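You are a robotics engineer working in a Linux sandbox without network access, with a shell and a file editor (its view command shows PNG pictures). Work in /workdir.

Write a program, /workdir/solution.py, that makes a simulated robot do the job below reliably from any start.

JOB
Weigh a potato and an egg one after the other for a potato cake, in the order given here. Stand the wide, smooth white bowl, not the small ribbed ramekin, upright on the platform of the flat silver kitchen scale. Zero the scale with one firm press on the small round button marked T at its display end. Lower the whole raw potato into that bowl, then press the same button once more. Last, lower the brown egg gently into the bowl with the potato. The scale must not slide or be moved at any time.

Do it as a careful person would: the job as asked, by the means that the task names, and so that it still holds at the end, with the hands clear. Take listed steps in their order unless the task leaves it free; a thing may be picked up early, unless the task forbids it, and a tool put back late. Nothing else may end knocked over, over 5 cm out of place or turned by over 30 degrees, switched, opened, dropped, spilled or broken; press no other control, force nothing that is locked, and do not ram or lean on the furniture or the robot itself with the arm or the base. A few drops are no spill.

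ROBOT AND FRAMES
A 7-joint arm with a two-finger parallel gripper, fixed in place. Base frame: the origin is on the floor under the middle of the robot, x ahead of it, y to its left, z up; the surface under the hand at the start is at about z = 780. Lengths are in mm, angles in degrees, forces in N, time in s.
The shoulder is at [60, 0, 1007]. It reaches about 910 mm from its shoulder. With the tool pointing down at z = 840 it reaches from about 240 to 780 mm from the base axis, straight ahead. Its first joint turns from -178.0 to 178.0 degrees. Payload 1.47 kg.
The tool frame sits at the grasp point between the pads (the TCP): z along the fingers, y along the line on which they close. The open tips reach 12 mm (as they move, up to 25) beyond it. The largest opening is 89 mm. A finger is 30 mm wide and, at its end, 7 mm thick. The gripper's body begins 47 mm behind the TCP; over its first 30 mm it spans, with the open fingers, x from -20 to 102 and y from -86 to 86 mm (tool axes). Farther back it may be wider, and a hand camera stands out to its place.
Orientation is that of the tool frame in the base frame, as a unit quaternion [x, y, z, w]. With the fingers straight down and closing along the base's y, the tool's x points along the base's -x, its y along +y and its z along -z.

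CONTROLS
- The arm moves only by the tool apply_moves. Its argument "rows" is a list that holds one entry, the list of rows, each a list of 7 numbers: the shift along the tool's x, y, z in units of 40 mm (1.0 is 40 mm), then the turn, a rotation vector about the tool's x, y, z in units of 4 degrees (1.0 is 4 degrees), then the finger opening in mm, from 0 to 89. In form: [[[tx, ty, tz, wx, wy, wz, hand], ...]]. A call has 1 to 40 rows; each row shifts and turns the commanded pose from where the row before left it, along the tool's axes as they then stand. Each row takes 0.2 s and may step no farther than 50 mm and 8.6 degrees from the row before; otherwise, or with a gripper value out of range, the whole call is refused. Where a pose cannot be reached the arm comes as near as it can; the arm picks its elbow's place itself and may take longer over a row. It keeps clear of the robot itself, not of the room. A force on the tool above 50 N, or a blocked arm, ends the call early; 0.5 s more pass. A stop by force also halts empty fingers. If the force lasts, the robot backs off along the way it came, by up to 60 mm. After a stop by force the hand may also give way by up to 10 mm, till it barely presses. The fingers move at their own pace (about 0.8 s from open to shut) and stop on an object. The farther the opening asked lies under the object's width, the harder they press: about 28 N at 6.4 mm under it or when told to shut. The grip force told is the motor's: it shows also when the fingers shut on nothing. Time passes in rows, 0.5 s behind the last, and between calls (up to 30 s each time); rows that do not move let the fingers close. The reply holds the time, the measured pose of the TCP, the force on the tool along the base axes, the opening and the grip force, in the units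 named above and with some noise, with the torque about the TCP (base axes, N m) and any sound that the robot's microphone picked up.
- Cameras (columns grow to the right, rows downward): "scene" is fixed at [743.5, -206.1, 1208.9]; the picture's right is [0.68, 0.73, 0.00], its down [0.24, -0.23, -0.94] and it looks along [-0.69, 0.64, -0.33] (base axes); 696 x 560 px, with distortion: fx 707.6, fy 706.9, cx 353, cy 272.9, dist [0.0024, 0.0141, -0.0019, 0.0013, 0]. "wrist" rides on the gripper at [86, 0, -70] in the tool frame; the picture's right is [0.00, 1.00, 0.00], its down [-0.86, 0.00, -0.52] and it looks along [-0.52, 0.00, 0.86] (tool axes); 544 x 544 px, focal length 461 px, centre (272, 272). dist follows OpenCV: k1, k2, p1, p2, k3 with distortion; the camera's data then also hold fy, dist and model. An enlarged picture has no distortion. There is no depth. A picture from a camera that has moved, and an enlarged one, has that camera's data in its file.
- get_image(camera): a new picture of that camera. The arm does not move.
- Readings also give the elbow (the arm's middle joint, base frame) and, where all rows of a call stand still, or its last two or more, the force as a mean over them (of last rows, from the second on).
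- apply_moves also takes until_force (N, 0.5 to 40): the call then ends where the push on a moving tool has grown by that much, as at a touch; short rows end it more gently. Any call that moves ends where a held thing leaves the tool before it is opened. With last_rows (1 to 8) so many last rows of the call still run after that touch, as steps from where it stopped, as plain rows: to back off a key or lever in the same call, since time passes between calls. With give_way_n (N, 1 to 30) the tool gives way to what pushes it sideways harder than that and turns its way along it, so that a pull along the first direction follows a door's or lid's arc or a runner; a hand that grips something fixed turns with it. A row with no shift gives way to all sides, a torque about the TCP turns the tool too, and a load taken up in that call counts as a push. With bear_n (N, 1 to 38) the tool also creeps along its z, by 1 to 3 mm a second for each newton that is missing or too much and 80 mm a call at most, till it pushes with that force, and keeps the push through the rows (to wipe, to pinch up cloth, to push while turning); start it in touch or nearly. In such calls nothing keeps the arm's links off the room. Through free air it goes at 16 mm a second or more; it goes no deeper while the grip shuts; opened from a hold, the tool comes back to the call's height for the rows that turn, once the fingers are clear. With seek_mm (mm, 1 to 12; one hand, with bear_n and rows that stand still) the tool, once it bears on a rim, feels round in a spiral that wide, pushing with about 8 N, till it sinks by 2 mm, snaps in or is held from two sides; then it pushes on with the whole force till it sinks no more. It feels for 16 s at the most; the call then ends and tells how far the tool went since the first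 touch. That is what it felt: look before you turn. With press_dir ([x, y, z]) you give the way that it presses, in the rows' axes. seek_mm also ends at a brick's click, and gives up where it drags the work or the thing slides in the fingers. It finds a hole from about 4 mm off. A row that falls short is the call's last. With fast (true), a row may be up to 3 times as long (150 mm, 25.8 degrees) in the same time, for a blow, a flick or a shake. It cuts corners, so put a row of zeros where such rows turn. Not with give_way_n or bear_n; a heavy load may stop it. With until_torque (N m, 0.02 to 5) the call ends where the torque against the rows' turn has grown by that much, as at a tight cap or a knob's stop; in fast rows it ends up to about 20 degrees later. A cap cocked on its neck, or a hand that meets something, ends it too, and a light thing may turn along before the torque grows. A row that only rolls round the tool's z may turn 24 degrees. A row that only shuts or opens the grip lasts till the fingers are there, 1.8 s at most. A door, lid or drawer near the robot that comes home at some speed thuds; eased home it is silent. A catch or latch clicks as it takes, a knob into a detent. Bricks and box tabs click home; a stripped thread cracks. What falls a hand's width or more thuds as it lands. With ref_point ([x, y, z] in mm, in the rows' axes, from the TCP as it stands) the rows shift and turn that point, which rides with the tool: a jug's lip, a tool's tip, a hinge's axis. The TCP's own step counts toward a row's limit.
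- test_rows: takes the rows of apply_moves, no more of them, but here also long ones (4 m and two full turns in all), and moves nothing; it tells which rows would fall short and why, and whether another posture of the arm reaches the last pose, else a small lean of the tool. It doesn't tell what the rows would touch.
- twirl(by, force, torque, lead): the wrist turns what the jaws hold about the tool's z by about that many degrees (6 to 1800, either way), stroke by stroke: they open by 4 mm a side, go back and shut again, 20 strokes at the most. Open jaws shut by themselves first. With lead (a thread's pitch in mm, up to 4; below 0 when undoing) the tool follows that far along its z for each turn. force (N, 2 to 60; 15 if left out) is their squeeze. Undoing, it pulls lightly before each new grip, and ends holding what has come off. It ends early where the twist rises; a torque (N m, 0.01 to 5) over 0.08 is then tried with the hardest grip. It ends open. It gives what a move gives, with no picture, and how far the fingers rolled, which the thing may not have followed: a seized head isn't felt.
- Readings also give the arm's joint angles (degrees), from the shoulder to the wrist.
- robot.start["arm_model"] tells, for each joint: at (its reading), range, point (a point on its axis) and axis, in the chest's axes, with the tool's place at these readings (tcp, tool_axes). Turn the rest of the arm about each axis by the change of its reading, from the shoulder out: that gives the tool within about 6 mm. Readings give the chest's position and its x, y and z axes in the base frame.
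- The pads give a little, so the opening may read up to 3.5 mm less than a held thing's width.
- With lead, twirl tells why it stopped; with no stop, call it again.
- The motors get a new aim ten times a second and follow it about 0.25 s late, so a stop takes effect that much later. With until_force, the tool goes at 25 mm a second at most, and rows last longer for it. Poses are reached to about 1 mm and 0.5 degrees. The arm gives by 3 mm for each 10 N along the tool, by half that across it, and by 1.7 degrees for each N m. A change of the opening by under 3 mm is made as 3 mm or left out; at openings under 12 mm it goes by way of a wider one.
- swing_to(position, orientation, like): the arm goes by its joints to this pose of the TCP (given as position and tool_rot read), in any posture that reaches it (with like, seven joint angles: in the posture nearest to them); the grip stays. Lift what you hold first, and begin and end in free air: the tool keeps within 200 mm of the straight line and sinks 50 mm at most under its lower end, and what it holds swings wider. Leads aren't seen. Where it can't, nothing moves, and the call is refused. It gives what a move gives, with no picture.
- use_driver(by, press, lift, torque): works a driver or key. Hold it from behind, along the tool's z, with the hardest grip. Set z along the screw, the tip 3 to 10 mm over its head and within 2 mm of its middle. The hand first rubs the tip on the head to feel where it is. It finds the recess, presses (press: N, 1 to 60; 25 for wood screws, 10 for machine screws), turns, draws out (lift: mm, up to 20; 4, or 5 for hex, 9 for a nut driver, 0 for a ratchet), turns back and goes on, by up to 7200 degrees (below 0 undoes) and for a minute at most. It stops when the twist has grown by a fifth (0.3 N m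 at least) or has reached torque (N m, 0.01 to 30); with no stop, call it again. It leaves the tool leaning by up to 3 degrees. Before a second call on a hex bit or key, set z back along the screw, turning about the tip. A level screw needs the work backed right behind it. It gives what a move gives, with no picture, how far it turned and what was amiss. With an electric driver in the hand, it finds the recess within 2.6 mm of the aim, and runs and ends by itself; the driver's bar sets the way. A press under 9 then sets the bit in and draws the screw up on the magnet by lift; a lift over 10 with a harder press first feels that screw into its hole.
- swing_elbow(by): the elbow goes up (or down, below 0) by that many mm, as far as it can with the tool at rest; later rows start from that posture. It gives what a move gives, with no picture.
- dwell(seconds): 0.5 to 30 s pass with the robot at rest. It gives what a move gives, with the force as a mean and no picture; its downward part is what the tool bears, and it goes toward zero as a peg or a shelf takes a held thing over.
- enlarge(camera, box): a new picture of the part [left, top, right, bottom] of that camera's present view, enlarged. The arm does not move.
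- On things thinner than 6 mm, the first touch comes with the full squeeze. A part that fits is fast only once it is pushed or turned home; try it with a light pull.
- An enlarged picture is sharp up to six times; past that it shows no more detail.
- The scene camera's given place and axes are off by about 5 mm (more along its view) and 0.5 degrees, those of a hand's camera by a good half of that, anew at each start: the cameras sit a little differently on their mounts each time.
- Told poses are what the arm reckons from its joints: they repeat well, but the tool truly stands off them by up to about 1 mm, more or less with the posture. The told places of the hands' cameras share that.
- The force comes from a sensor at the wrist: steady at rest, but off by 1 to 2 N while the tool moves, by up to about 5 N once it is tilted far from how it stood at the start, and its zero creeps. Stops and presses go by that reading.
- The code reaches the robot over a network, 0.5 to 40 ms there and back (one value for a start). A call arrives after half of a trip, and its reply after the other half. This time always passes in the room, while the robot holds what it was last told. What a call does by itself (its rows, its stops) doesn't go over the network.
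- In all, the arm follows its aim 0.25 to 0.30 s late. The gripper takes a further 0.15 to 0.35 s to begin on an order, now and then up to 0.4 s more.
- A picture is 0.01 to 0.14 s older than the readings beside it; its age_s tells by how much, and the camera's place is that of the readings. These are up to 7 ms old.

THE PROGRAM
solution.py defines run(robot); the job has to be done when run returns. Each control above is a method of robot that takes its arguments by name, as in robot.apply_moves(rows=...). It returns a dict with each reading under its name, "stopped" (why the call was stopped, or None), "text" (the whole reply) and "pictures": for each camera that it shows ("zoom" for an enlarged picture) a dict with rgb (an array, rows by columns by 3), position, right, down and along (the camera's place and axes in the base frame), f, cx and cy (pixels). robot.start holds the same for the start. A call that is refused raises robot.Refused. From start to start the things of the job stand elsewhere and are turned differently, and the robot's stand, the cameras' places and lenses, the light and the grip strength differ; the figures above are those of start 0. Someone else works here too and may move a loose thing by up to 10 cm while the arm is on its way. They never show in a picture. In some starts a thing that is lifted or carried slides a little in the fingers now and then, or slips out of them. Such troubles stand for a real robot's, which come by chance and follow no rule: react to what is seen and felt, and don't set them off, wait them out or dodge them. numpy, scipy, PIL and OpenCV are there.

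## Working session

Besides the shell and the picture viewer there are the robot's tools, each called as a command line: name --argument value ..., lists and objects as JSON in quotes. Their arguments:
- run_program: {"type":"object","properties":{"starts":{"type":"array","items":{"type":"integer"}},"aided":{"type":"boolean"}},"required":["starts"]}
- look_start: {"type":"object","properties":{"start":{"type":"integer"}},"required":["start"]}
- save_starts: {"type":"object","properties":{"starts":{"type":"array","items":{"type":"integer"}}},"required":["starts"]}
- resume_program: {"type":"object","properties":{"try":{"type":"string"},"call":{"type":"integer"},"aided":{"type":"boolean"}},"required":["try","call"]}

Start 0 reads:
time_s: 0.0
position: [417.3, 299.0, 1066.5]
tool_rot: [-0.001, 1.0, 0.0, 0.0]
contact_force: [0.0, 0.0, 0.0]
ft_torque: [0.0, 0.0, 0.0]
opening: 88.8
finger_force: 0.2
joint angles: [39.8, -2.6, 0.1, 103.5, 0.0, 79.1, -140.1]
elbow: [89.9, 25.0, 1302.1]
chest position: [0.0, 0.0, 1007.1]
chest axes: [[1.0, 0.0004, 0.0], [-0.0004, 1.0, 0.0], [0.0, 0.0, 1.0]]
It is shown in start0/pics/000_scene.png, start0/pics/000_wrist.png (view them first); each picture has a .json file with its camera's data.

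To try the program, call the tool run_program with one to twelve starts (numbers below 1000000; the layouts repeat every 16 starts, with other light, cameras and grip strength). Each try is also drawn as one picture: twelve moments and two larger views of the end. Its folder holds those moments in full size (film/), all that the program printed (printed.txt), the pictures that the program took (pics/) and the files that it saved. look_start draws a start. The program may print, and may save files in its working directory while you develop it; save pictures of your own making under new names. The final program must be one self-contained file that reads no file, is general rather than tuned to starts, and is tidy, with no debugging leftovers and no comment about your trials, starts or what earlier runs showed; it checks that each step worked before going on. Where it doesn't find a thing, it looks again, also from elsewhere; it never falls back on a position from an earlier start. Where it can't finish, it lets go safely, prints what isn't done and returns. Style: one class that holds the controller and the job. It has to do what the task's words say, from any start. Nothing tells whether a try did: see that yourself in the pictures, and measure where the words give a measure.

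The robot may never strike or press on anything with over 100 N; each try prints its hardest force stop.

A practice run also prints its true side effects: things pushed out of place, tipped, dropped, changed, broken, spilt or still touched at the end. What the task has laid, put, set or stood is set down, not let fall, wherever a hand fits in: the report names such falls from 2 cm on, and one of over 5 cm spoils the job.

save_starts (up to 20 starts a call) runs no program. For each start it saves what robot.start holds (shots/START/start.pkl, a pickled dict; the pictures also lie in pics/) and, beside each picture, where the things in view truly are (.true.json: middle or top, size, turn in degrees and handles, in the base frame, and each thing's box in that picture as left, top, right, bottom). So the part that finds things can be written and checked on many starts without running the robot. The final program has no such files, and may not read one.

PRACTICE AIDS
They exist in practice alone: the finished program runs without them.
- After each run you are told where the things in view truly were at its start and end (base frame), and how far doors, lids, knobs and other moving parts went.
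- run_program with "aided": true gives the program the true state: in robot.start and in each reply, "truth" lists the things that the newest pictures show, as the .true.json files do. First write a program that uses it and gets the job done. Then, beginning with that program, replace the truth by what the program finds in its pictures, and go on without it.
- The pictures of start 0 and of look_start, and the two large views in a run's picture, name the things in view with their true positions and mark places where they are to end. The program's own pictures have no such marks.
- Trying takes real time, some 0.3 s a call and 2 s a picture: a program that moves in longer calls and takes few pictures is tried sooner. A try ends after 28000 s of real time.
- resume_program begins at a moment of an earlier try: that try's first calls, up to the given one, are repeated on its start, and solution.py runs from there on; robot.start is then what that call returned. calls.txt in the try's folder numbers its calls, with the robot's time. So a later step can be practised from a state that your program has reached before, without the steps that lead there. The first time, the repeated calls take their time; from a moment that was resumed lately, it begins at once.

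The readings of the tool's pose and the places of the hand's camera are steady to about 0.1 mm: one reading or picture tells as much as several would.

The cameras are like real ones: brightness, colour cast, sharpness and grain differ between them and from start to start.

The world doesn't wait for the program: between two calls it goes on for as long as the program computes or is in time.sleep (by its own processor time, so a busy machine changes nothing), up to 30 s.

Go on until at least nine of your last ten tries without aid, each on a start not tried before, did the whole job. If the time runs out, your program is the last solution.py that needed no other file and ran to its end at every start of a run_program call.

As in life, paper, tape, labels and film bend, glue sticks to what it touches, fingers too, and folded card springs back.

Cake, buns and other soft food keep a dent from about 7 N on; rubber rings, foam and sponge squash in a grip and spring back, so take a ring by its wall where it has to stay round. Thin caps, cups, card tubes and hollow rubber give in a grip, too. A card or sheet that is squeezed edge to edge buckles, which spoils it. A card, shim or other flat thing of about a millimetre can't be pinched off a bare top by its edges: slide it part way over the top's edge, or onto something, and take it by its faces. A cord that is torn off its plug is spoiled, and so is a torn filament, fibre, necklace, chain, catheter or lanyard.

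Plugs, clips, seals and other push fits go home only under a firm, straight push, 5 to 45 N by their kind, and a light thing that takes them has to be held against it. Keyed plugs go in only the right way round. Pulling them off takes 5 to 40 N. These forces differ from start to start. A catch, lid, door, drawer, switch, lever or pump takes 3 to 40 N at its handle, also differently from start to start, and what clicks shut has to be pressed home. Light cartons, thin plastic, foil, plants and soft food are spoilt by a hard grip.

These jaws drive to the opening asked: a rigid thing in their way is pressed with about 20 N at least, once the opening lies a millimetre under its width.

```bash
cd /workdir; ls -laR . | head -50; cat start0/pics/*.json; nproc; free -g; python3 -c "import sys, numpy, scipy, cv2; print(sys.version, numpy.__version__, scipy.__version__, cv2.__version__)"; pip list 2>/dev/null
```

```text
.:
total 16
drwxr-xr-x  4 agent agent 4096 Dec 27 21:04 .
drwxr-xr-x 22 root  root  4096 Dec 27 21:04 ..
drwxr-xr-x  2 agent agent 4096 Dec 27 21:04 pics
drwxr-xr-x  3 agent agent 4096 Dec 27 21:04 start0

./pics:
total 8
drwxr-xr-x 2 agent agent 4096 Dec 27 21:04 .
drwxr-xr-x 4 agent agent 4096 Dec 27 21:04 ..

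./start0:
total 12
drwxr-xr-x 3 agent agent 4096 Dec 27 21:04 .
drwxr-xr-x 4 agent agent 4096 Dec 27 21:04 ..
drwxr-xr-x 2 agent agent 4096 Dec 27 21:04 pics

./start0/pics:
total 1028
drwxr-xr-x 2 agent agent   4096 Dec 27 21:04 .
drwxr-xr-x 3 agent agent   4096 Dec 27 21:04 ..
-rw-r--r-- 1 agent agent    273 Jan  1  1970 000_scene.json
-rw-r--r-- 1 agent agent 566999 Jan  1  1970 000_scene.png
-rw-r--r-- 1 agent agent    194 Jan  1  1970 000_wrist.json
-rw-r--r-- 1 agent agent 464004 Jan  1  1970 000_wrist.png
{"position": [743.5, -206.1, 1208.9], "right": [0.6804, 0.7328, 0.0], "down": [0.2448, -0.2273, -0.9426], "along": [-0.6907, 0.6414, -0.334], "f": 707.6, "cx": 353.0, "cy": 272.9, "fy": 706.9, "dist": [0.0024, 0.0141, -0.0019, 0.0013, 0], "model": "radial", "age_s": 0.107}{"position": [330.4, 298.6, 1136.2], "right": [-0.0022, 1.0, -0.0018], "down": [0.8565, 0.0028, 0.5162], "along": [0.5162, -0.0004, -0.8565], "f": 461.0, "cx": 272.0, "cy": 272.0, "age_s": 0.03}2
               total        used        free      shared  buff/cache   available
Mem:               3           0           3           0           0           3
Swap:              0           0           0
3.13.15 (main, Aug  5 2026, 12:25:43) [GCC 15.3.0] 2.3.5 1.16.1 4.12.0
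```

View /workdir/start0/pics/000_scene.png

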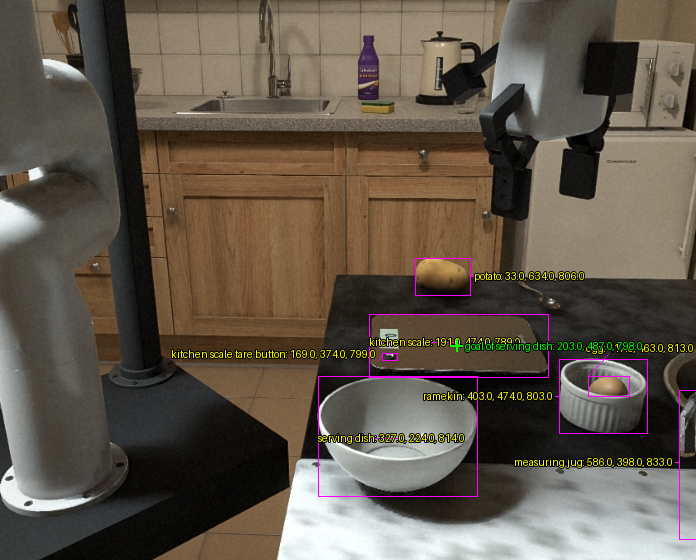

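View /workdir/start0/pics/000_wrist.png

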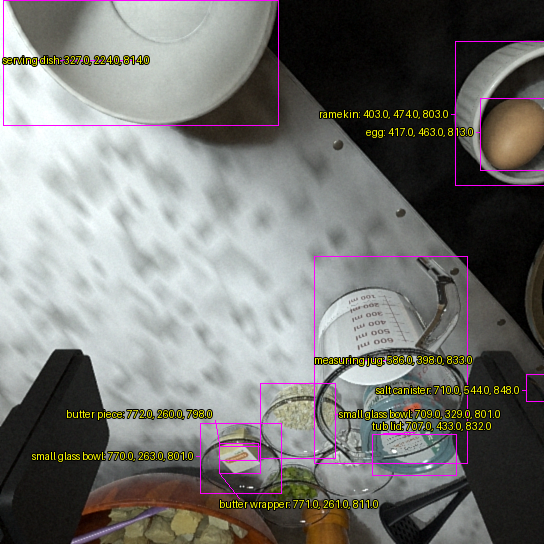

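save_starts --starts '[0,1,2,3,4,5,6,7,8,9,10,11,12,13,14,15]'

```text
shots/0: start.pkl, pics/000_scene.true.json, pics/000_wrist.true.json
shots/1: start.pkl, pics/000_scene.true.json, pics/000_wrist.true.json
shots/2: start.pkl, pics/000_scene.true.json, pics/000_wrist.true.json
shots/3: start.pkl, pics/000_scene.true.json, pics/000_wrist.true.json
shots/4: start.pkl, pics/000_scene.true.json, pics/000_wrist.true.json
shots/5: start.pkl, pics/000_scene.true.json, pics/000_wrist.true.json
shots/6: start.pkl, pics/000_scene.true.json, pics/000_wrist.true.json
shots/7: start.pkl, pics/000_scene.true.json, pics/000_wrist.true.json
shots/8: start.pkl, pics/000_scene.true.json, pics/000_wrist.true.json
shots/9: start.pkl, pics/000_scene.true.json, pics/000_wrist.true.json
shots/10: start.pkl, pics/000_scene.true.json, pics/000_wrist.true.json
shots/11: start.pkl, pics/000_scene.true.json, pics/000_wrist.true.json
shots/12: start.pkl, pics/000_scene.true.json, pics/000_wrist.true.json
shots/13: start.pkl, pics/000_scene.true.json, pics/000_wrist.true.json
shots/14: start.pkl, pics/000_scene.true.json, pics/000_wrist.true.json
shots/15: start.pkl, pics/000_scene.true.json, pics/000_wrist.true.json
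```

```bash
cd /workdir; ls -R shots | head -40; cat shots/0/pics/*.true.json 2>/dev/null || find . -name '*.true.json' | head
```

```text
shots:
0
1
10
11
12
13
14
15
2
3
4
5
6
7
8
9

shots/0:
pics
start.pkl

shots/0/pics:
000_scene.json
000_scene.png
000_scene.true.json
000_wrist.json
000_wrist.png
000_wrist.true.json

shots/1:
pics
start.pkl

shots/1/pics:
000_scene.json
000_scene.png
000_scene.true.json
000_wrist.json
000_wrist.png
{"time_s": 0.0, "things": [{"name": "serving dish", "centre": [327.0, 224.0, 814.0], "size": [150.0, 148.0, 68.0], "yaw": -107.0, "tilt": 0, "foot_top_z": [780.0, 848.0], "box": [318, 376, 477, 496]}, {"name": "kitchen scale pan", "top": [203.0, 487.0, 798.0], "size": [146.0, 140.0], "yaw": -45.0}, {"name": "kitchen scale tare button", "centre": [169.0, 374.0, 799.0], "handles": [[169.0, 374.0, 801.0]], "moves": "slides", "axis": [0.0, 0.0, -1.0], "now": -0.0, "shut_open": [0.0, 2.0], "box": [382, 353, 397, 360]}, {"name": "potato", "centre": [33.0, 634.0, 806.0], "size": [91.0, 66.0, 53.0], "yaw": -158.0, "tilt": 0, "foot_top_z": [780.0, 833.0], "box": [415, 258, 470, 295]}, {"name": "egg", "centre": [417.0, 463.0, 813.0], "size": [42.0, 42.0, 55.0], "yaw": -53.0, "tilt": 38, "foot_top_z": [777.0, 850.0], "box": [588, 376, 629, 396]}, {"name": "kitchen scale", "centre": [191.0, 474.0, 789.0], "size": [170.0, 220.0, 18.0], "yaw": -45.0, "tilt": 0, "foot_top_z": [780.0, 798.0], "box": [369, 314, 548, 377]}, {"name": "measuring jug", "centre": [586.0, 398.0, 833.0], "size": [167.0, 117.0, 105.0], "yaw": -20.0, "tilt": 0, "foot_top_z": [780.0, 885.0], "box": [679, 390, 714, 539]}, {"name": "ramekin", "centre": [403.0, 474.0, 803.0], "size": [90.0, 88.0, 46.0], "yaw": -45.0, "tilt": 0, "foot_top_z": [780.0, 826.0], "box": [559, 359, 647, 433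]}, {"name": "tub lid", "centre": [707.0, 433.0, 832.0], "size": [96.0, 110.0, 10.0], "yaw": -59.0, "tilt": 0, "foot_top_z": [826.0, 837.0]}, {"name": "small glass bowl", "centre": [709.0, 329.0, 801.0], "size": [87.0, 87.0, 42.0], "yaw": -45.0, "tilt": 0, "foot_top_z": [780.0, 822.0]}, {"name": "butter wrapper", "centre": [771.0, 261.0, 811.0], "corners": [[777.0, 284.0, 810.0], [748.0, 268.0, 810.0], [765.0, 238.0, 811.0], [794.0, 255.0, 811.0]], "top_z": 812.0, "own_corners": [[748.0, 268.0, 810.0], [765.0, 238.0, 811.0], [794.0, 255.0, 811.0], [777.0, 284.0, 810.0]], "lies_open": 1.0}, {"name": "salt canister", "centre": [710.0, 544.0, 848.0], "size": [85.0, 85.0, 136.0], "yaw": 2.0, "tilt": 0, "foot_top_z": [780.0, 916.0]}, {"name": "small glass bowl", "centre": [770.0, 263.0, 801.0], "size": [87.0, 87.0, 42.0], "yaw": -45.0, "tilt": 0, "foot_top_z": [780.0, 822.0]}, {"name": "butter piece", "centre": [772.0, 260.0, 798.0], "corners": [[778.0, 281.0, 794.0], [751.0, 265.0, 793.0], [766.0, 239.0, 793.0], [793.0, 255.0, 794.0]], "top_z": 811.0}]}{"time_s": 0.0, "things": [{"name": "serving dish", "centre": [327.0, 224.0, 814.0], "size": [150.0, 148.0, 68.0], "yaw": -107.0, "tilt": 0, "foot_top_z": [780.0, 848.0], "box": [3, 0, 278, 125]}, {"name": "kitchen scale pan", "top": [203.0, 487.0, 798.0], "size": [146.0, 140.0], "yaw": -45.0}, {"name": "kitchen scale tare button", "centre": [169.0, 374.0, 799.0], "handles": [[169.0, 374.0, 801.0]], "moves": "slides", "axis": [0.0, 0.0, -1.0], "now": -0.0, "shut_open": [0.0, 2.0]}, {"name": "potato", "centre": [33.0, 634.0, 806.0], "size": [91.0, 66.0, 53.0], "yaw": -158.0, "tilt": 0, "foot_top_z": [780.0, 833.0]}, {"name": "egg", "centre": [417.0, 463.0, 813.0], "size": [42.0, 42.0, 55.0], "yaw": -53.0, "tilt": 38, "foot_top_z":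 [777.0, 850.0], "box": [480, 98, 544, 170]}, {"name": "kitchen scale", "centre": [191.0, 474.0, 789.0], "size": [170.0, 220.0, 18.0], "yaw": -45.0, "tilt": 0, "foot_top_z": [780.0, 798.0]}, {"name": "measuring jug", "centre": [586.0, 398.0, 833.0], "size": [167.0, 117.0, 105.0], "yaw": -20.0, "tilt": 0, "foot_top_z": [780.0, 885.0], "box": [314, 256, 467, 463]}, {"name": "ramekin", "centre": [403.0, 474.0, 803.0], "size": [90.0, 88.0, 46.0], "yaw": -45.0, "tilt": 0, "foot_top_z": [780.0, 826.0], "box": [455, 41, 544, 185]}, {"name": "tub lid", "centre": [707.0, 433.0, 832.0], "size": [96.0, 110.0, 10.0], "yaw": -59.0, "tilt": 0, "foot_top_z": [826.0, 837.0], "box": [372, 434, 456, 475]}, {"name": "small glass bowl", "centre": [709.0, 329.0, 801.0], "size": [87.0, 87.0, 42.0], "yaw": -45.0, "tilt": 0, "foot_top_z": [780.0, 822.0], "box": [260, 383, 335, 458]}, {"name": "butter wrapper", "centre": [771.0, 261.0, 811.0], "corners": [[777.0, 284.0, 810.0], [748.0, 268.0, 810.0], [765.0, 238.0, 811.0], [794.0, 255.0, 811.0]], "top_z": 812.0, "own_corners": [[748.0, 268.0, 810.0], [765.0, 238.0, 811.0], [794.0, 255.0, 811.0], [777.0, 284.0, 810.0]], "lies_open": 1.0, "box": [219, 446, 260, 473]}, {"name": "salt canister", "centre": [710.0, 544.0, 848.0], "size": [85.0, 85.0, 136.0], "yaw": 2.0, "tilt": 0, "foot_top_z": [780.0, 916.0], "box": [526, 374, 544, 401]}, {"name": "small glass bowl", "centre": [770.0, 263.0, 801.0], "size": [87.0, 87.0, 42.0], "yaw": -45.0, "tilt": 0, "foot_top_z": [780.0, 822.0], "box": [200, 423, 281, 493]}, {"name": "butter piece", "centre": [772.0, 260.0, 798.0], "corners": [[778.0, 281.0, 794.0], [751.0, 265.0, 793.0], [766.0, 239.0, 793.0], [793.0, 255.0, 794.0]], "top_z": 811.0, "box": [219, 443, 258, 460]}]}
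```

```bash
cd /workdir; cat > /tmp/a.py <<'E'
import json,pickle,numpy as np,cv2
for s in range(16):
    st=pickle.load(open(f'shots/{s}/start.pkl','rb'))
    t=json.load(open(f'shots/{s}/pics/000_scene.true.json'))['things']
    print('==',s,st['position'],st['tool_rot'],st['pictures']['scene']['position'],np.round(st['pictures']['scene']['along'],2),st['pictures']['scene']['f'])
    for x in t:
        if x['name'] in('serving dish','potato','egg','kitchen scale','ramekin','kitchen scale tare button'):
            print('   ',x['name'],x.get('centre'),x.get('size'),x.get('yaw'),x.get('tilt'),x.get('foot_top_z'))
    print('    others:',[(x['name'],[int(v) for v in x.get('centre',x.get('top'))]) for x in t if x['name'] not in('serving dish','potato','egg','kitchen scale','ramekin','kitchen scale tare button','kitchen scale pan','butter piece','butter wrapper')])
st=pickle.load(open('shots/0/start.pkl','rb'))
for k,v in st.items():
    if k!='pictures': print(k,repr(v))
print({k:(type(v)) for k,v in st['pictures']['scene'].items()})
for g in range(2):
    ims=[cv2.imread(f'shots/{s}/pics/000_scene.png') for s in range(g*8,g*8+8)]
    ims=[cv2.resize(i,(522,420),interpolation=cv2.INTER_AREA) for i in ims]
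    ims.append(ims[0]*0)
    cv2.imwrite(f'/tmp/m{g}.png',np.vstack([np.hstack(ims[r*3:r*3+3]) for r in range(3)]))
E
python3 /tmp/a.py
```

```text
== 0 [417.3, 299.0, 1066.5] [-0.001, 1.0, 0.0, 0.0] [ 743.5 -206.1 1208.9] [-0.69  0.64 -0.33] 707.6
    serving dish [327.0, 224.0, 814.0] [150.0, 148.0, 68.0] -107.0 0 [780.0, 848.0]
    kitchen scale tare button [169.0, 374.0, 799.0] None None None None
    potato [33.0, 634.0, 806.0] [91.0, 66.0, 53.0] -158.0 0 [780.0, 833.0]
    egg [417.0, 463.0, 813.0] [42.0, 42.0, 55.0] -53.0 38 [777.0, 850.0]
    kitchen scale [191.0, 474.0, 789.0] [170.0, 220.0, 18.0] -45.0 0 [780.0, 798.0]
    ramekin [403.0, 474.0, 803.0] [90.0, 88.0, 46.0] -45.0 0 [780.0, 826.0]
    others: [('measuring jug', [586, 398, 833]), ('tub lid', [707, 433, 832]), ('small glass bowl', [709, 329, 801]), ('salt canister', [710, 544, 848]), ('small glass bowl', [770, 263, 801])]
== 1 [133.3, 461.1, 1157.4] [0.0, 1.0, 0.0, 0.0] [ 670.6 1162.1 1104.8] [-0.55 -0.81 -0.18] 741.1
    serving dish [336.0, 334.0, 814.0] [150.0, 148.0, 68.0] 163.0 0 [780.0, 848.0]
    kitchen scale tare button [240.0, 445.0, 799.0] None None None None
    potato [-16.0, 648.0, 806.0] [91.0, 66.0, 53.0] 61.0 0 [780.0, 833.0]
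    egg [488.0, 533.0, 813.0] [42.0, 42.0, 55.0] -53.0 38 [777.0, 850.0]
    kitchen scale [262.0, 544.0, 789.0] [170.0, 220.0, 18.0] -45.0 0 [780.0, 798.0]
    others: []
== 2 [363.9, 285.9, 1079.5] [0.0, 1.0, 0.0, 0.0] [ 162.  1179.  1149.7] [ 0.14 -0.96 -0.24] 731.6
    serving dish [483.0, 237.0, 814.0] [150.0, 148.0, 68.0] 36.0 0 [780.0, 848.0]
    kitchen scale tare button [275.0, 409.0, 799.0] None None None None
    potato [153.0, 595.0, 806.0] [91.0, 66.0, 53.0] -49.0 0 [780.0, 833.0]
    egg [523.0, 498.0, 813.0] [42.0, 42.0, 55.0] -53.0 38 [777.0, 850.0]
    kitchen scale [297.0, 509.0, 789.0] [170.0, 220.0, 18.0] -45.0 0 [780.0, 798.0]
    ramekin [509.0, 509.0, 803.0] [90.0, 88.0, 46.0] -45.0 0 [780.0, 826.0]
    others: [('measuring jug', [692, 433, 833])]
== 3 [346.6, 133.8, 1145.7] [0.0, 1.0, 0.0, 0.0] [-464.1  667.3 1295.4] [ 0.86 -0.31 -0.41] 738.0
    serving dish [346.0, 309.0, 814.0] [150.0, 148.0, 68.0] 112.0 0 [780.0, 848.0]
    kitchen scale tare button [216.0, 423.0, 799.0] None None None None
    potato [169.0, 684.0, 806.0] [91.0, 66.0, 53.0] -151.0 0 [780.0, 833.0]
    egg [487.0, 534.0, 813.0] [42.0, 42.0, 55.0] -53.0 38 [777.0, 850.0]
    kitchen scale [236.0, 523.0, 789.0] [170.0, 220.0, 18.0] -44.0 0 [780.0, 798.0]
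    others: []
== 4 [384.5, 370.0, 1098.8] [0.002, 1.0, 0.0, -0.002] [ 394.2 -452.8 1284.7] [-0.08  0.91 -0.41] 628.7
    serving dish [528.0, 201.0, 814.0] [150.0, 148.0, 68.0] -160.0 0 [780.0, 848.0]
    kitchen scale tare button [128.0, 436.0, 799.0] None None None None
    potato [54.0, 632.0, 806.0] [91.0, 66.0, 53.0] -137.0 0 [780.0, 833.0]
    egg [488.0, 463.0, 813.0] [42.0, 42.0, 55.0] -53.0 38 [777.0, 850.0]
    kitchen scale [164.0, 532.0, 789.0] [170.0, 220.0, 18.0] -53.0 0 [780.0, 798.0]
    ramekin [474.0, 474.0, 803.0] [90.0, 88.0, 46.0] -45.0 0 [780.0, 826.0]
    others: [('measuring jug', [657, 397, 833])]
== 5 [351.5, 338.1, 1124.3] [0.001, 1.0, 0.001, -0.001] [ 230.  1192.7 1245.8] [ 0.01 -0.94 -0.35] 726.3
    serving dish [513.0, 178.0, 814.0] [150.0, 148.0, 68.0] 77.0 0 [780.0, 848.0]
    kitchen scale tare button [223.0, 445.0, 799.0] None None None None
    potato [105.0, 646.0, 806.0] [91.0, 66.0, 53.0] -158.0 0 [780.0, 833.0]
    egg [452.0, 498.0, 813.0] [42.0, 42.0, 55.0] -53.0 38 [777.0, 850.0]
    kitchen scale [239.0, 546.0, 789.0] [170.0, 220.0, 18.0] -42.0 0 [780.0, 798.0]
    ramekin [438.0, 509.0, 803.0] [90.0, 88.0, 46.0] -45.0 0 [780.0, 826.0]
    others: [('measuring jug', [622, 433, 833])]
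== 6 [31.4, 424.3, 1066.3] [-0.001, 1.0, 0.0, 0.0] [ 871.4 -215.1 1243.9] [-0.71  0.58 -0.41] 690.4
    serving dish [496.0, 185.0, 814.0] [150.0, 148.0, 68.0] -63.0 0 [780.0, 848.0]
    kitchen scale tare button [204.0, 339.0, 799.0] None None None None
    potato [112.0, 596.0, 806.0] [91.0, 66.0, 53.0] -158.0 0 [780.0, 833.0]
    egg [452.0, 427.0, 813.0] [42.0, 42.0, 55.0] -53.0 38 [777.0, 850.0]
    kitchen scale [226.0, 438.0, 789.0] [170.0, 220.0, 18.0] -45.0 0 [780.0, 798.0]
    others: [('teaspoon', [191, 686, 787])]
== 7 [251.0, 388.5, 1159.1] [0.0, 1.0, 0.0, 0.0] [ -25.1 1114.5 1248. ] [ 0.29 -0.89 -0.35] 635.6
    serving dish [545.0, 239.0, 814.0] [150.0, 148.0, 68.0] -140.0 0 [780.0, 848.0]
    kitchen scale tare button [254.0, 352.0, 799.0] None None None None
    potato [67.0, 549.0, 806.0] [91.0, 66.0, 53.0] 173.0 0 [780.0, 833.0]
    egg [523.0, 498.0, 813.0] [42.0, 42.0, 55.0] -53.0 38 [777.0, 850.0]
    kitchen scale [244.0, 454.0, 789.0] [170.0, 220.0, 18.0] -27.0 0 [780.0, 798.0]
    others: []
== 8 [176.9, 373.8, 1101.2] [-0.001, 1.0, 0.0, 0.0] [-174.6 1111.9 1125.2] [ 0.41 -0.88 -0.23] 716.6
    serving dish [481.0, 240.0, 814.0] [150.0, 148.0, 68.0] -125.0 0 [780.0, 848.0]
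    kitchen scale tare button [224.0, 378.0, 799.0] None None None None
    potato [27.0, 604.0, 806.0] [91.0, 66.0, 53.0] 56.0 0 [780.0, 833.0]
    egg [487.0, 463.0, 813.0] [42.0, 42.0, 55.0] -53.0 38 [777.0, 850.0]
    kitchen scale [232.0, 480.0, 789.0] [170.0, 220.0, 18.0] -37.0 0 [780.0, 798.0]
    ramekin [474.0, 474.0, 803.0] [90.0, 88.0, 46.0] -45.0 0 [780.0, 826.0]
    others: []
== 9 [337.3, 316.6, 1131.8] [0.0, 1.0, 0.0, 0.0] [-353.6 1312.5 1268. ] [ 0.48 -0.83 -0.26] 765.9
    serving dish [422.0, 333.0, 814.0] [150.0, 148.0, 68.0] -42.0 0 [780.0, 848.0]
    kitchen scale tare button [240.0, 374.0, 799.0] None None None None
    potato [70.0, 499.0, 806.0] [91.0, 66.0, 53.0] 127.0 0 [780.0, 833.0]
    egg [487.0, 463.0, 813.0] [42.0, 42.0, 55.0] -53.0 38 [777.0, 850.0]
    kitchen scale [261.0, 474.0, 789.0] [170.0, 220.0, 18.0] -45.0 0 [780.0, 798.0]
    ramekin [474.0, 474.0, 803.0] [90.0, 88.0, 46.0] -45.0 0 [780.0, 826.0]
    others: []
== 10 [223.7, 370.4, 1106.0] [-0.001, 1.0, 0.0, 0.0] [ 977.8  745.7 1164.7] [-0.79 -0.56 -0.24] 654.4
    serving dish [485.0, 144.0, 814.0] [150.0, 148.0, 68.0] 13.0 0 [780.0, 848.0]
    kitchen scale tare button [267.0, 243.0, 799.0] None None None None
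    potato [138.0, 559.0, 806.0] [91.0, 66.0, 53.0] -11.0 0 [780.0, 833.0]
    egg [488.0, 392.0, 813.0] [42.0, 42.0, 55.0] -53.0 38 [777.0, 850.0]
    kitchen scale [237.0, 341.0, 789.0] [170.0, 220.0, 18.0] -16.0 0 [780.0, 798.0]
    ramekin [474.0, 403.0, 803.0] [90.0, 88.0, 46.0] -45.0 0 [780.0, 826.0]
    others: [('teaspoon', [226, 651, 787])]
== 11 [413.1, 338.4, 1069.7] [0.0, 1.0, 0.0, 0.0] [ 910.8  900.1 1106. ] [-0.65 -0.74 -0.18] 642.0
    serving dish [510.0, 76.0, 814.0] [150.0, 148.0, 68.0] -73.0 0 [780.0, 848.0]
    kitchen scale tare button [275.0, 339.0, 799.0] None None None None
    potato [126.0, 515.0, 806.0] [91.0, 66.0, 53.0] -44.0 0 [780.0, 833.0]
    egg [523.0, 427.0, 813.0] [42.0, 42.0, 55.0] -53.0 38 [777.0, 850.0]
    kitchen scale [297.0, 438.0, 789.0] [170.0, 220.0, 18.0] -45.0 0 [780.0, 798.0]
    ramekin [509.0, 438.0, 803.0] [90.0, 88.0, 46.0] -45.0 0 [780.0, 826.0]
    others: [('measuring jug', [692, 362, 833])]
== 12 [468.8, 255.8, 1098.1] [0.0, 1.0, 0.0, 0.001] [ 325.1 1247.5 1150.5] [-0.11 -0.96 -0.25] 714.6
    serving dish [501.0, 229.0, 814.0] [150.0, 148.0, 68.0] 138.0 0 [780.0, 848.0]
    kitchen scale tare button [204.0, 409.0, 799.0] None None None None
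    potato [61.0, 651.0, 806.0] [91.0, 66.0, 53.0] 21.0 0 [780.0, 833.0]
    egg [452.0, 498.0, 813.0] [42.0, 42.0, 55.0] -53.0 38 [777.0, 850.0]
    kitchen scale [226.0, 509.0, 789.0] [170.0, 220.0, 18.0] -45.0 0 [780.0, 798.0]
    ramekin [438.0, 509.0, 803.0] [90.0, 88.0, 46.0] -45.0 0 [780.0, 826.0]
    others: [('measuring jug', [622, 433, 833]), ('small glass bowl', [744, 364, 801]), ('tub lid', [743, 468, 832])]
== 13 [64.6, 400.9, 1159.8] [0.0, 1.0, 0.0, 0.0] [-388.7  825.5 1259.9] [ 0.7 -0.6 -0.4] 636.3
    serving dish [534.0, 188.0, 814.0] [150.0, 148.0, 68.0] -165.0 0 [780.0, 848.0]
    kitchen scale tare button [240.0, 374.0, 799.0] None None None None
    potato [39.0, 553.0, 806.0] [91.0, 66.0, 53.0] -143.0 0 [780.0, 833.0]
    egg [487.0, 463.0, 813.0] [42.0, 42.0, 55.0] -53.0 38 [777.0, 850.0]
    kitchen scale [261.0, 474.0, 789.0] [170.0, 220.0, 18.0] -45.0 0 [780.0, 798.0]
    others: []
== 14 [57.1, 472.4, 1160.2] [-0.001, 1.0, 0.0, 0.0] [-308.1  969.9 1266.7] [ 0.58 -0.7  -0.42] 624.1
    serving dish [413.0, 221.0, 814.0] [150.0, 148.0, 68.0] 176.0 0 [780.0, 848.0]
    kitchen scale tare button [226.0, 319.0, 799.0] None None None None
    potato [70.0, 646.0, 806.0] [91.0, 66.0, 53.0] -54.0 0 [780.0, 833.0]
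    egg [452.0, 427.0, 813.0] [42.0, 42.0, 55.0] -53.0 38 [777.0, 850.0]
    kitchen scale [179.0, 409.0, 789.0] [170.0, 220.0, 18.0] -5.0 0 [780.0, 798.0]
    others: []
== 15 [302.4, 383.1, 1159.0] [-0.001, 1.0, 0.0, 0.0] [-268.6  857.6 1138.4] [ 0.7  -0.67 -0.26] 735.1
    serving dish [631.0, 173.0, 814.0] [150.0, 148.0, 68.0] 135.0 0 [780.0, 848.0]
    kitchen scale tare button [264.0, 362.0, 799.0] None None None None
    potato [184.0, 564.0, 806.0] [91.0, 66.0, 53.0] 32.0 0 [780.0, 833.0]
    egg [523.0, 427.0, 813.0] [42.0, 42.0, 55.0] -53.0 38 [777.0, 850.0]
    kitchen scale [300.0, 458.0, 789.0] [170.0, 220.0, 18.0] -53.0 0 [780.0, 798.0]
    ramekin [509.0, 439.0, 803.0] [90.0, 88.0, 46.0] -45.0 0 [780.0, 826.0]
    others: []
stopped None
text 'time_s: 0.0\nposition: [417.3, 299.0, 1066.5]\ntool_rot: [-0.001, 1.0, 0.0, 0.0]\ncontact_force: [0.0, 0.0, 0.0]\nft_torque: [0.0, 0.0, 0.0]\nopening: 88.8\nfinger_force: 0.2\njoint angles: [39.8, -2.6, 0.1, 103.5, 0.0, 79.1, -140.1]\nelbow: [89.9, 25.0, 1302.1]\nchest position: [0.0, 0.0, 1007.1]\nchest axes: [[1.0, 0.0004, 0.0], [-0.0004, 1.0, 0.0], [0.0, 0.0, 1.0]]'
time_s 0.0
position [417.3, 299.0, 1066.5]
tool_rot [-0.001, 1.0, 0.0, 0.0]
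contact_force [0.0, 0.0, 0.0]
ft_torque [0.0, 0.0, 0.0]
opening 88.8
finger_force 0.2
joint angles [39.8, -2.6, 0.1, 103.5, 0.0, 79.1, -140.1]
elbow [89.9, 25.0, 1302.1]
chest position [0.0, 0.0, 1007.1]
chest axes [[1.0, 0.0004, 0.0], [-0.0004, 1.0, 0.0], [0.0, 0.0, 1.0]]
arm_model {'at': [39.8, -2.61, 0.11, 103.52, 0.01, 79.14, -140.13], 'range': [[-175.0, 175.0], [-116.0, 118.0], [-175.0, 175.0], [-3.0, 181.0], [-175.0, 175.0], [-95.0, 178.0], [-175.0, 175.0]], 'point': [[60.0, 0.0, 0.0], [60.0, 0.0, 0.0], [49.7, -8.5, 292.7], [90.0, 25.1, 295.1], [359.2, 250.3, 306.4], [359.2, 250.3, 306.4], [417.4, 299.0, 209.3]], 'axis': [[0.0, 0.0, 1.0], [-0.6401, 0.7683, 0.0], [-0.035, -0.0292, 0.999], [-0.6416, 0.7671, -0.0001], [0.7532, 0.63, -0.1892], [-0.6415, 0.7671, 0.0001], [-0.0007, -0.0005, -1.0]], 'slides': [False, False, False, False, False, False, False], 'tcp': [417.3, 298.9, 59.5], 'tool_axes': [[-1.0, -0.0006, 0.0007], [-0.0006, 1.0, -0.0005], [-0.0007, -0.0005, -1.0]]}
{'position': <class 'numpy.ndarray'>, 'right': <class 'numpy.ndarray'>, 'down': <class 'numpy.ndarray'>, 'along': <class 'numpy.ndarray'>, 'f': <class 'float'>, 'cx': <class 'float'>, 'cy': <class 'float'>, 'fy': <class 'float'>, 'dist': <class 'numpy.ndarray'>, 'model': <class 'str'>, 'age_s': <class 'float'>, 'rgb': <class 'numpy.ndarray'>}
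```

View /tmp/m0.png

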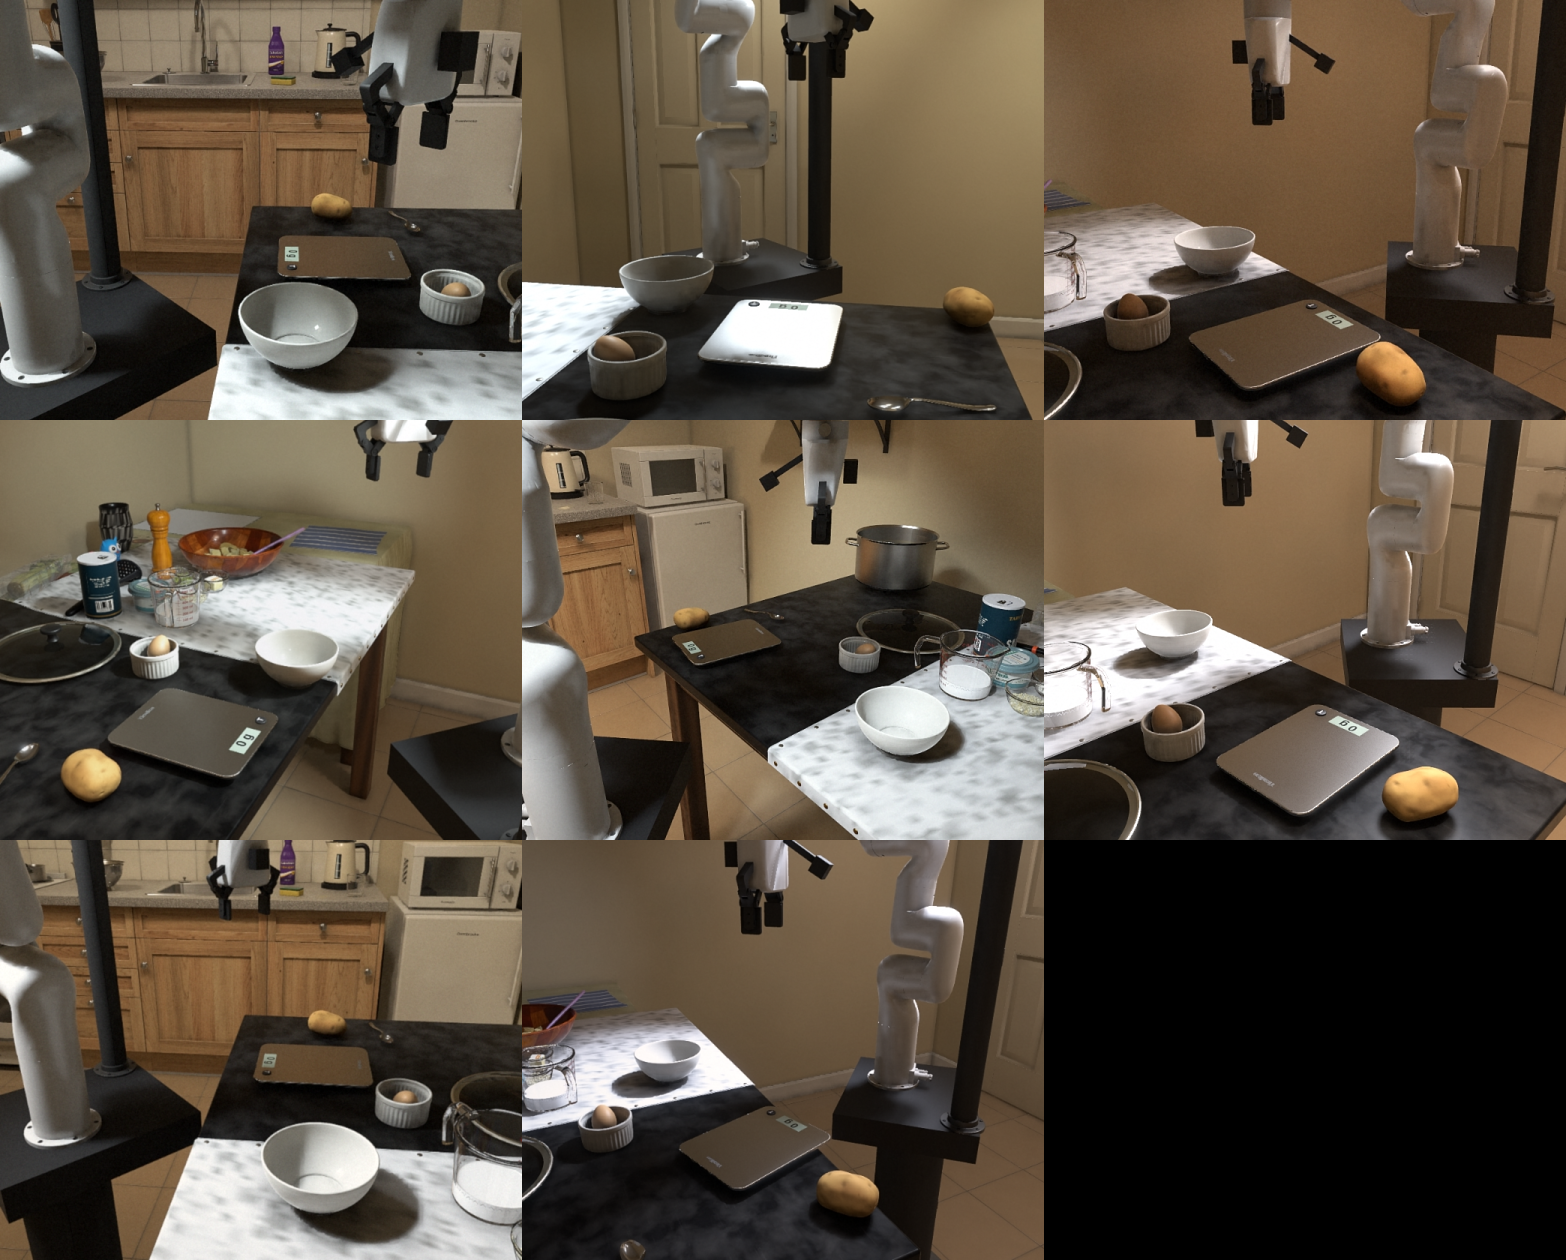

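View /tmp/m1.png

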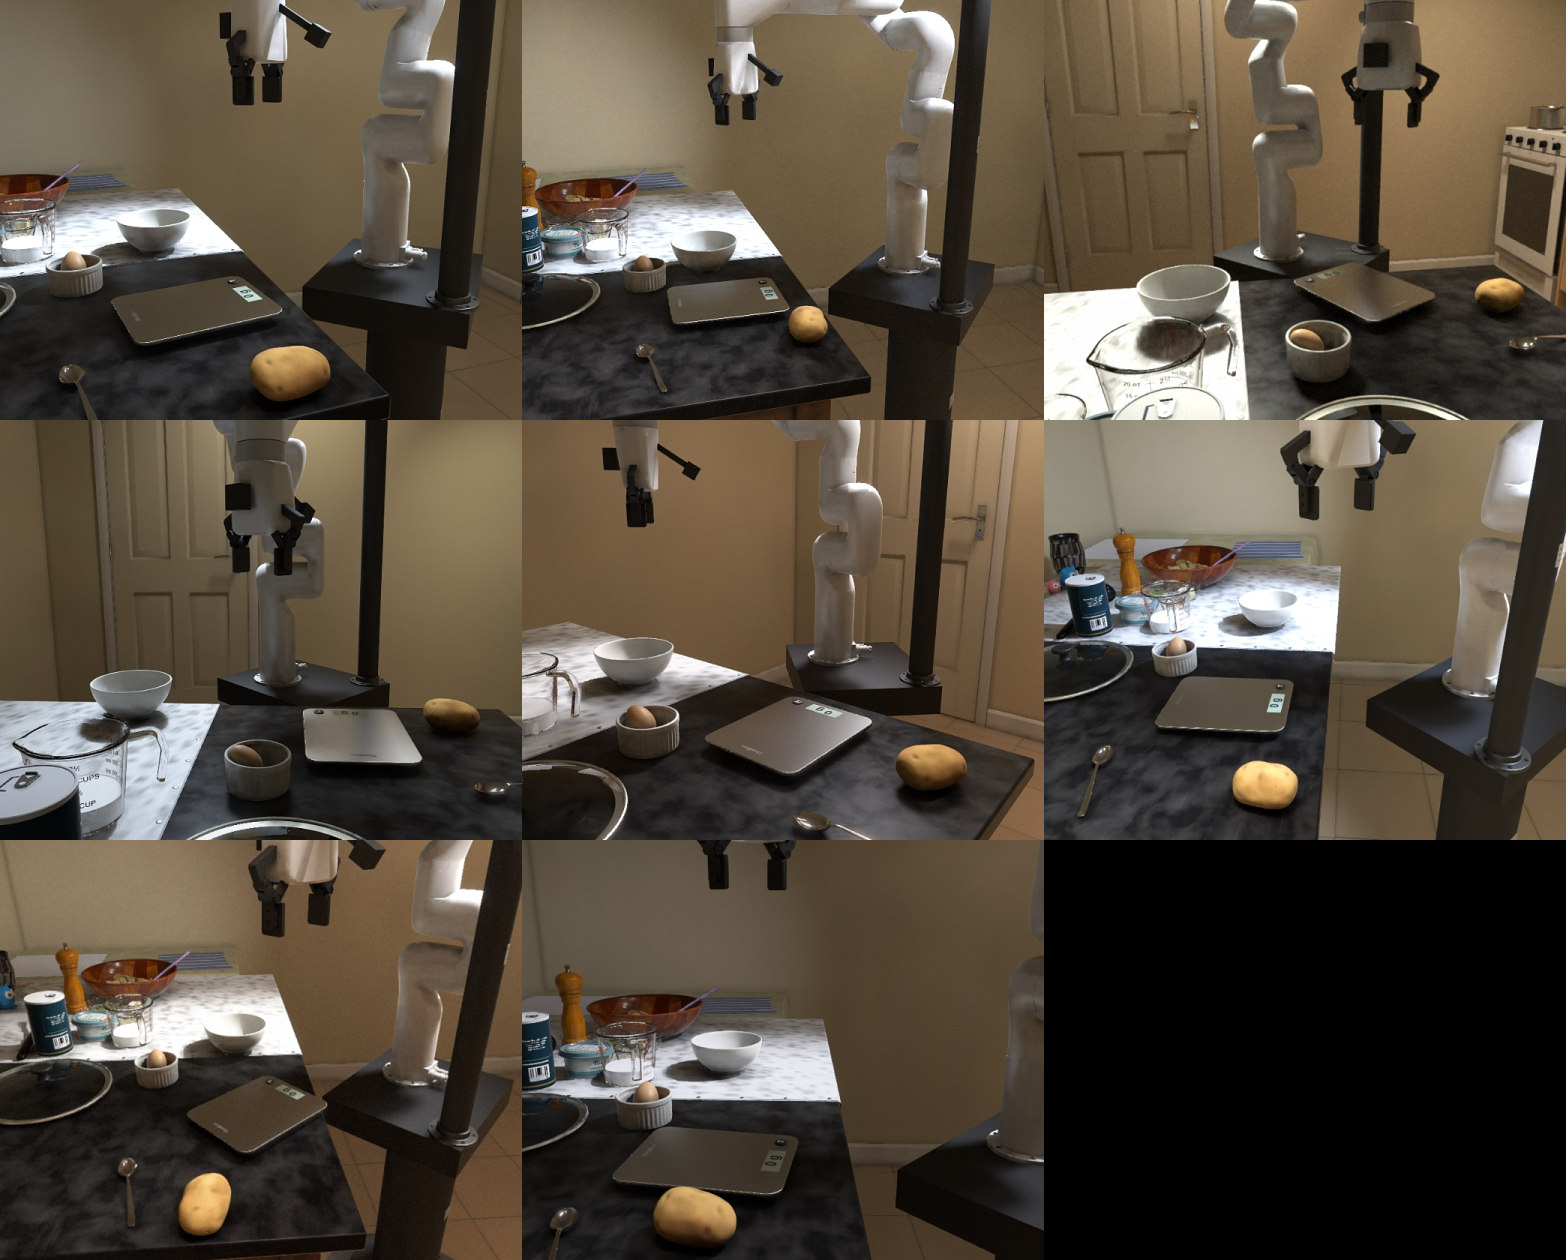

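```bash
cd /workdir; cat > /tmp/a.py <<'E'
import json,pickle,numpy as np,cv2
ims=[cv2.imread(f'shots/{s}/pics/000_wrist.png') for s in range(16)]
ims=[cv2.resize(i,(400,400),interpolation=cv2.INTER_AREA) for i in ims]
cv2.imwrite(f'/tmp/m0.png',np.vstack([np.hstack(ims[r*4:r*4+4]) for r in range(4)]))
E
python3 /tmp/a.py
```

```text
(no output)
```

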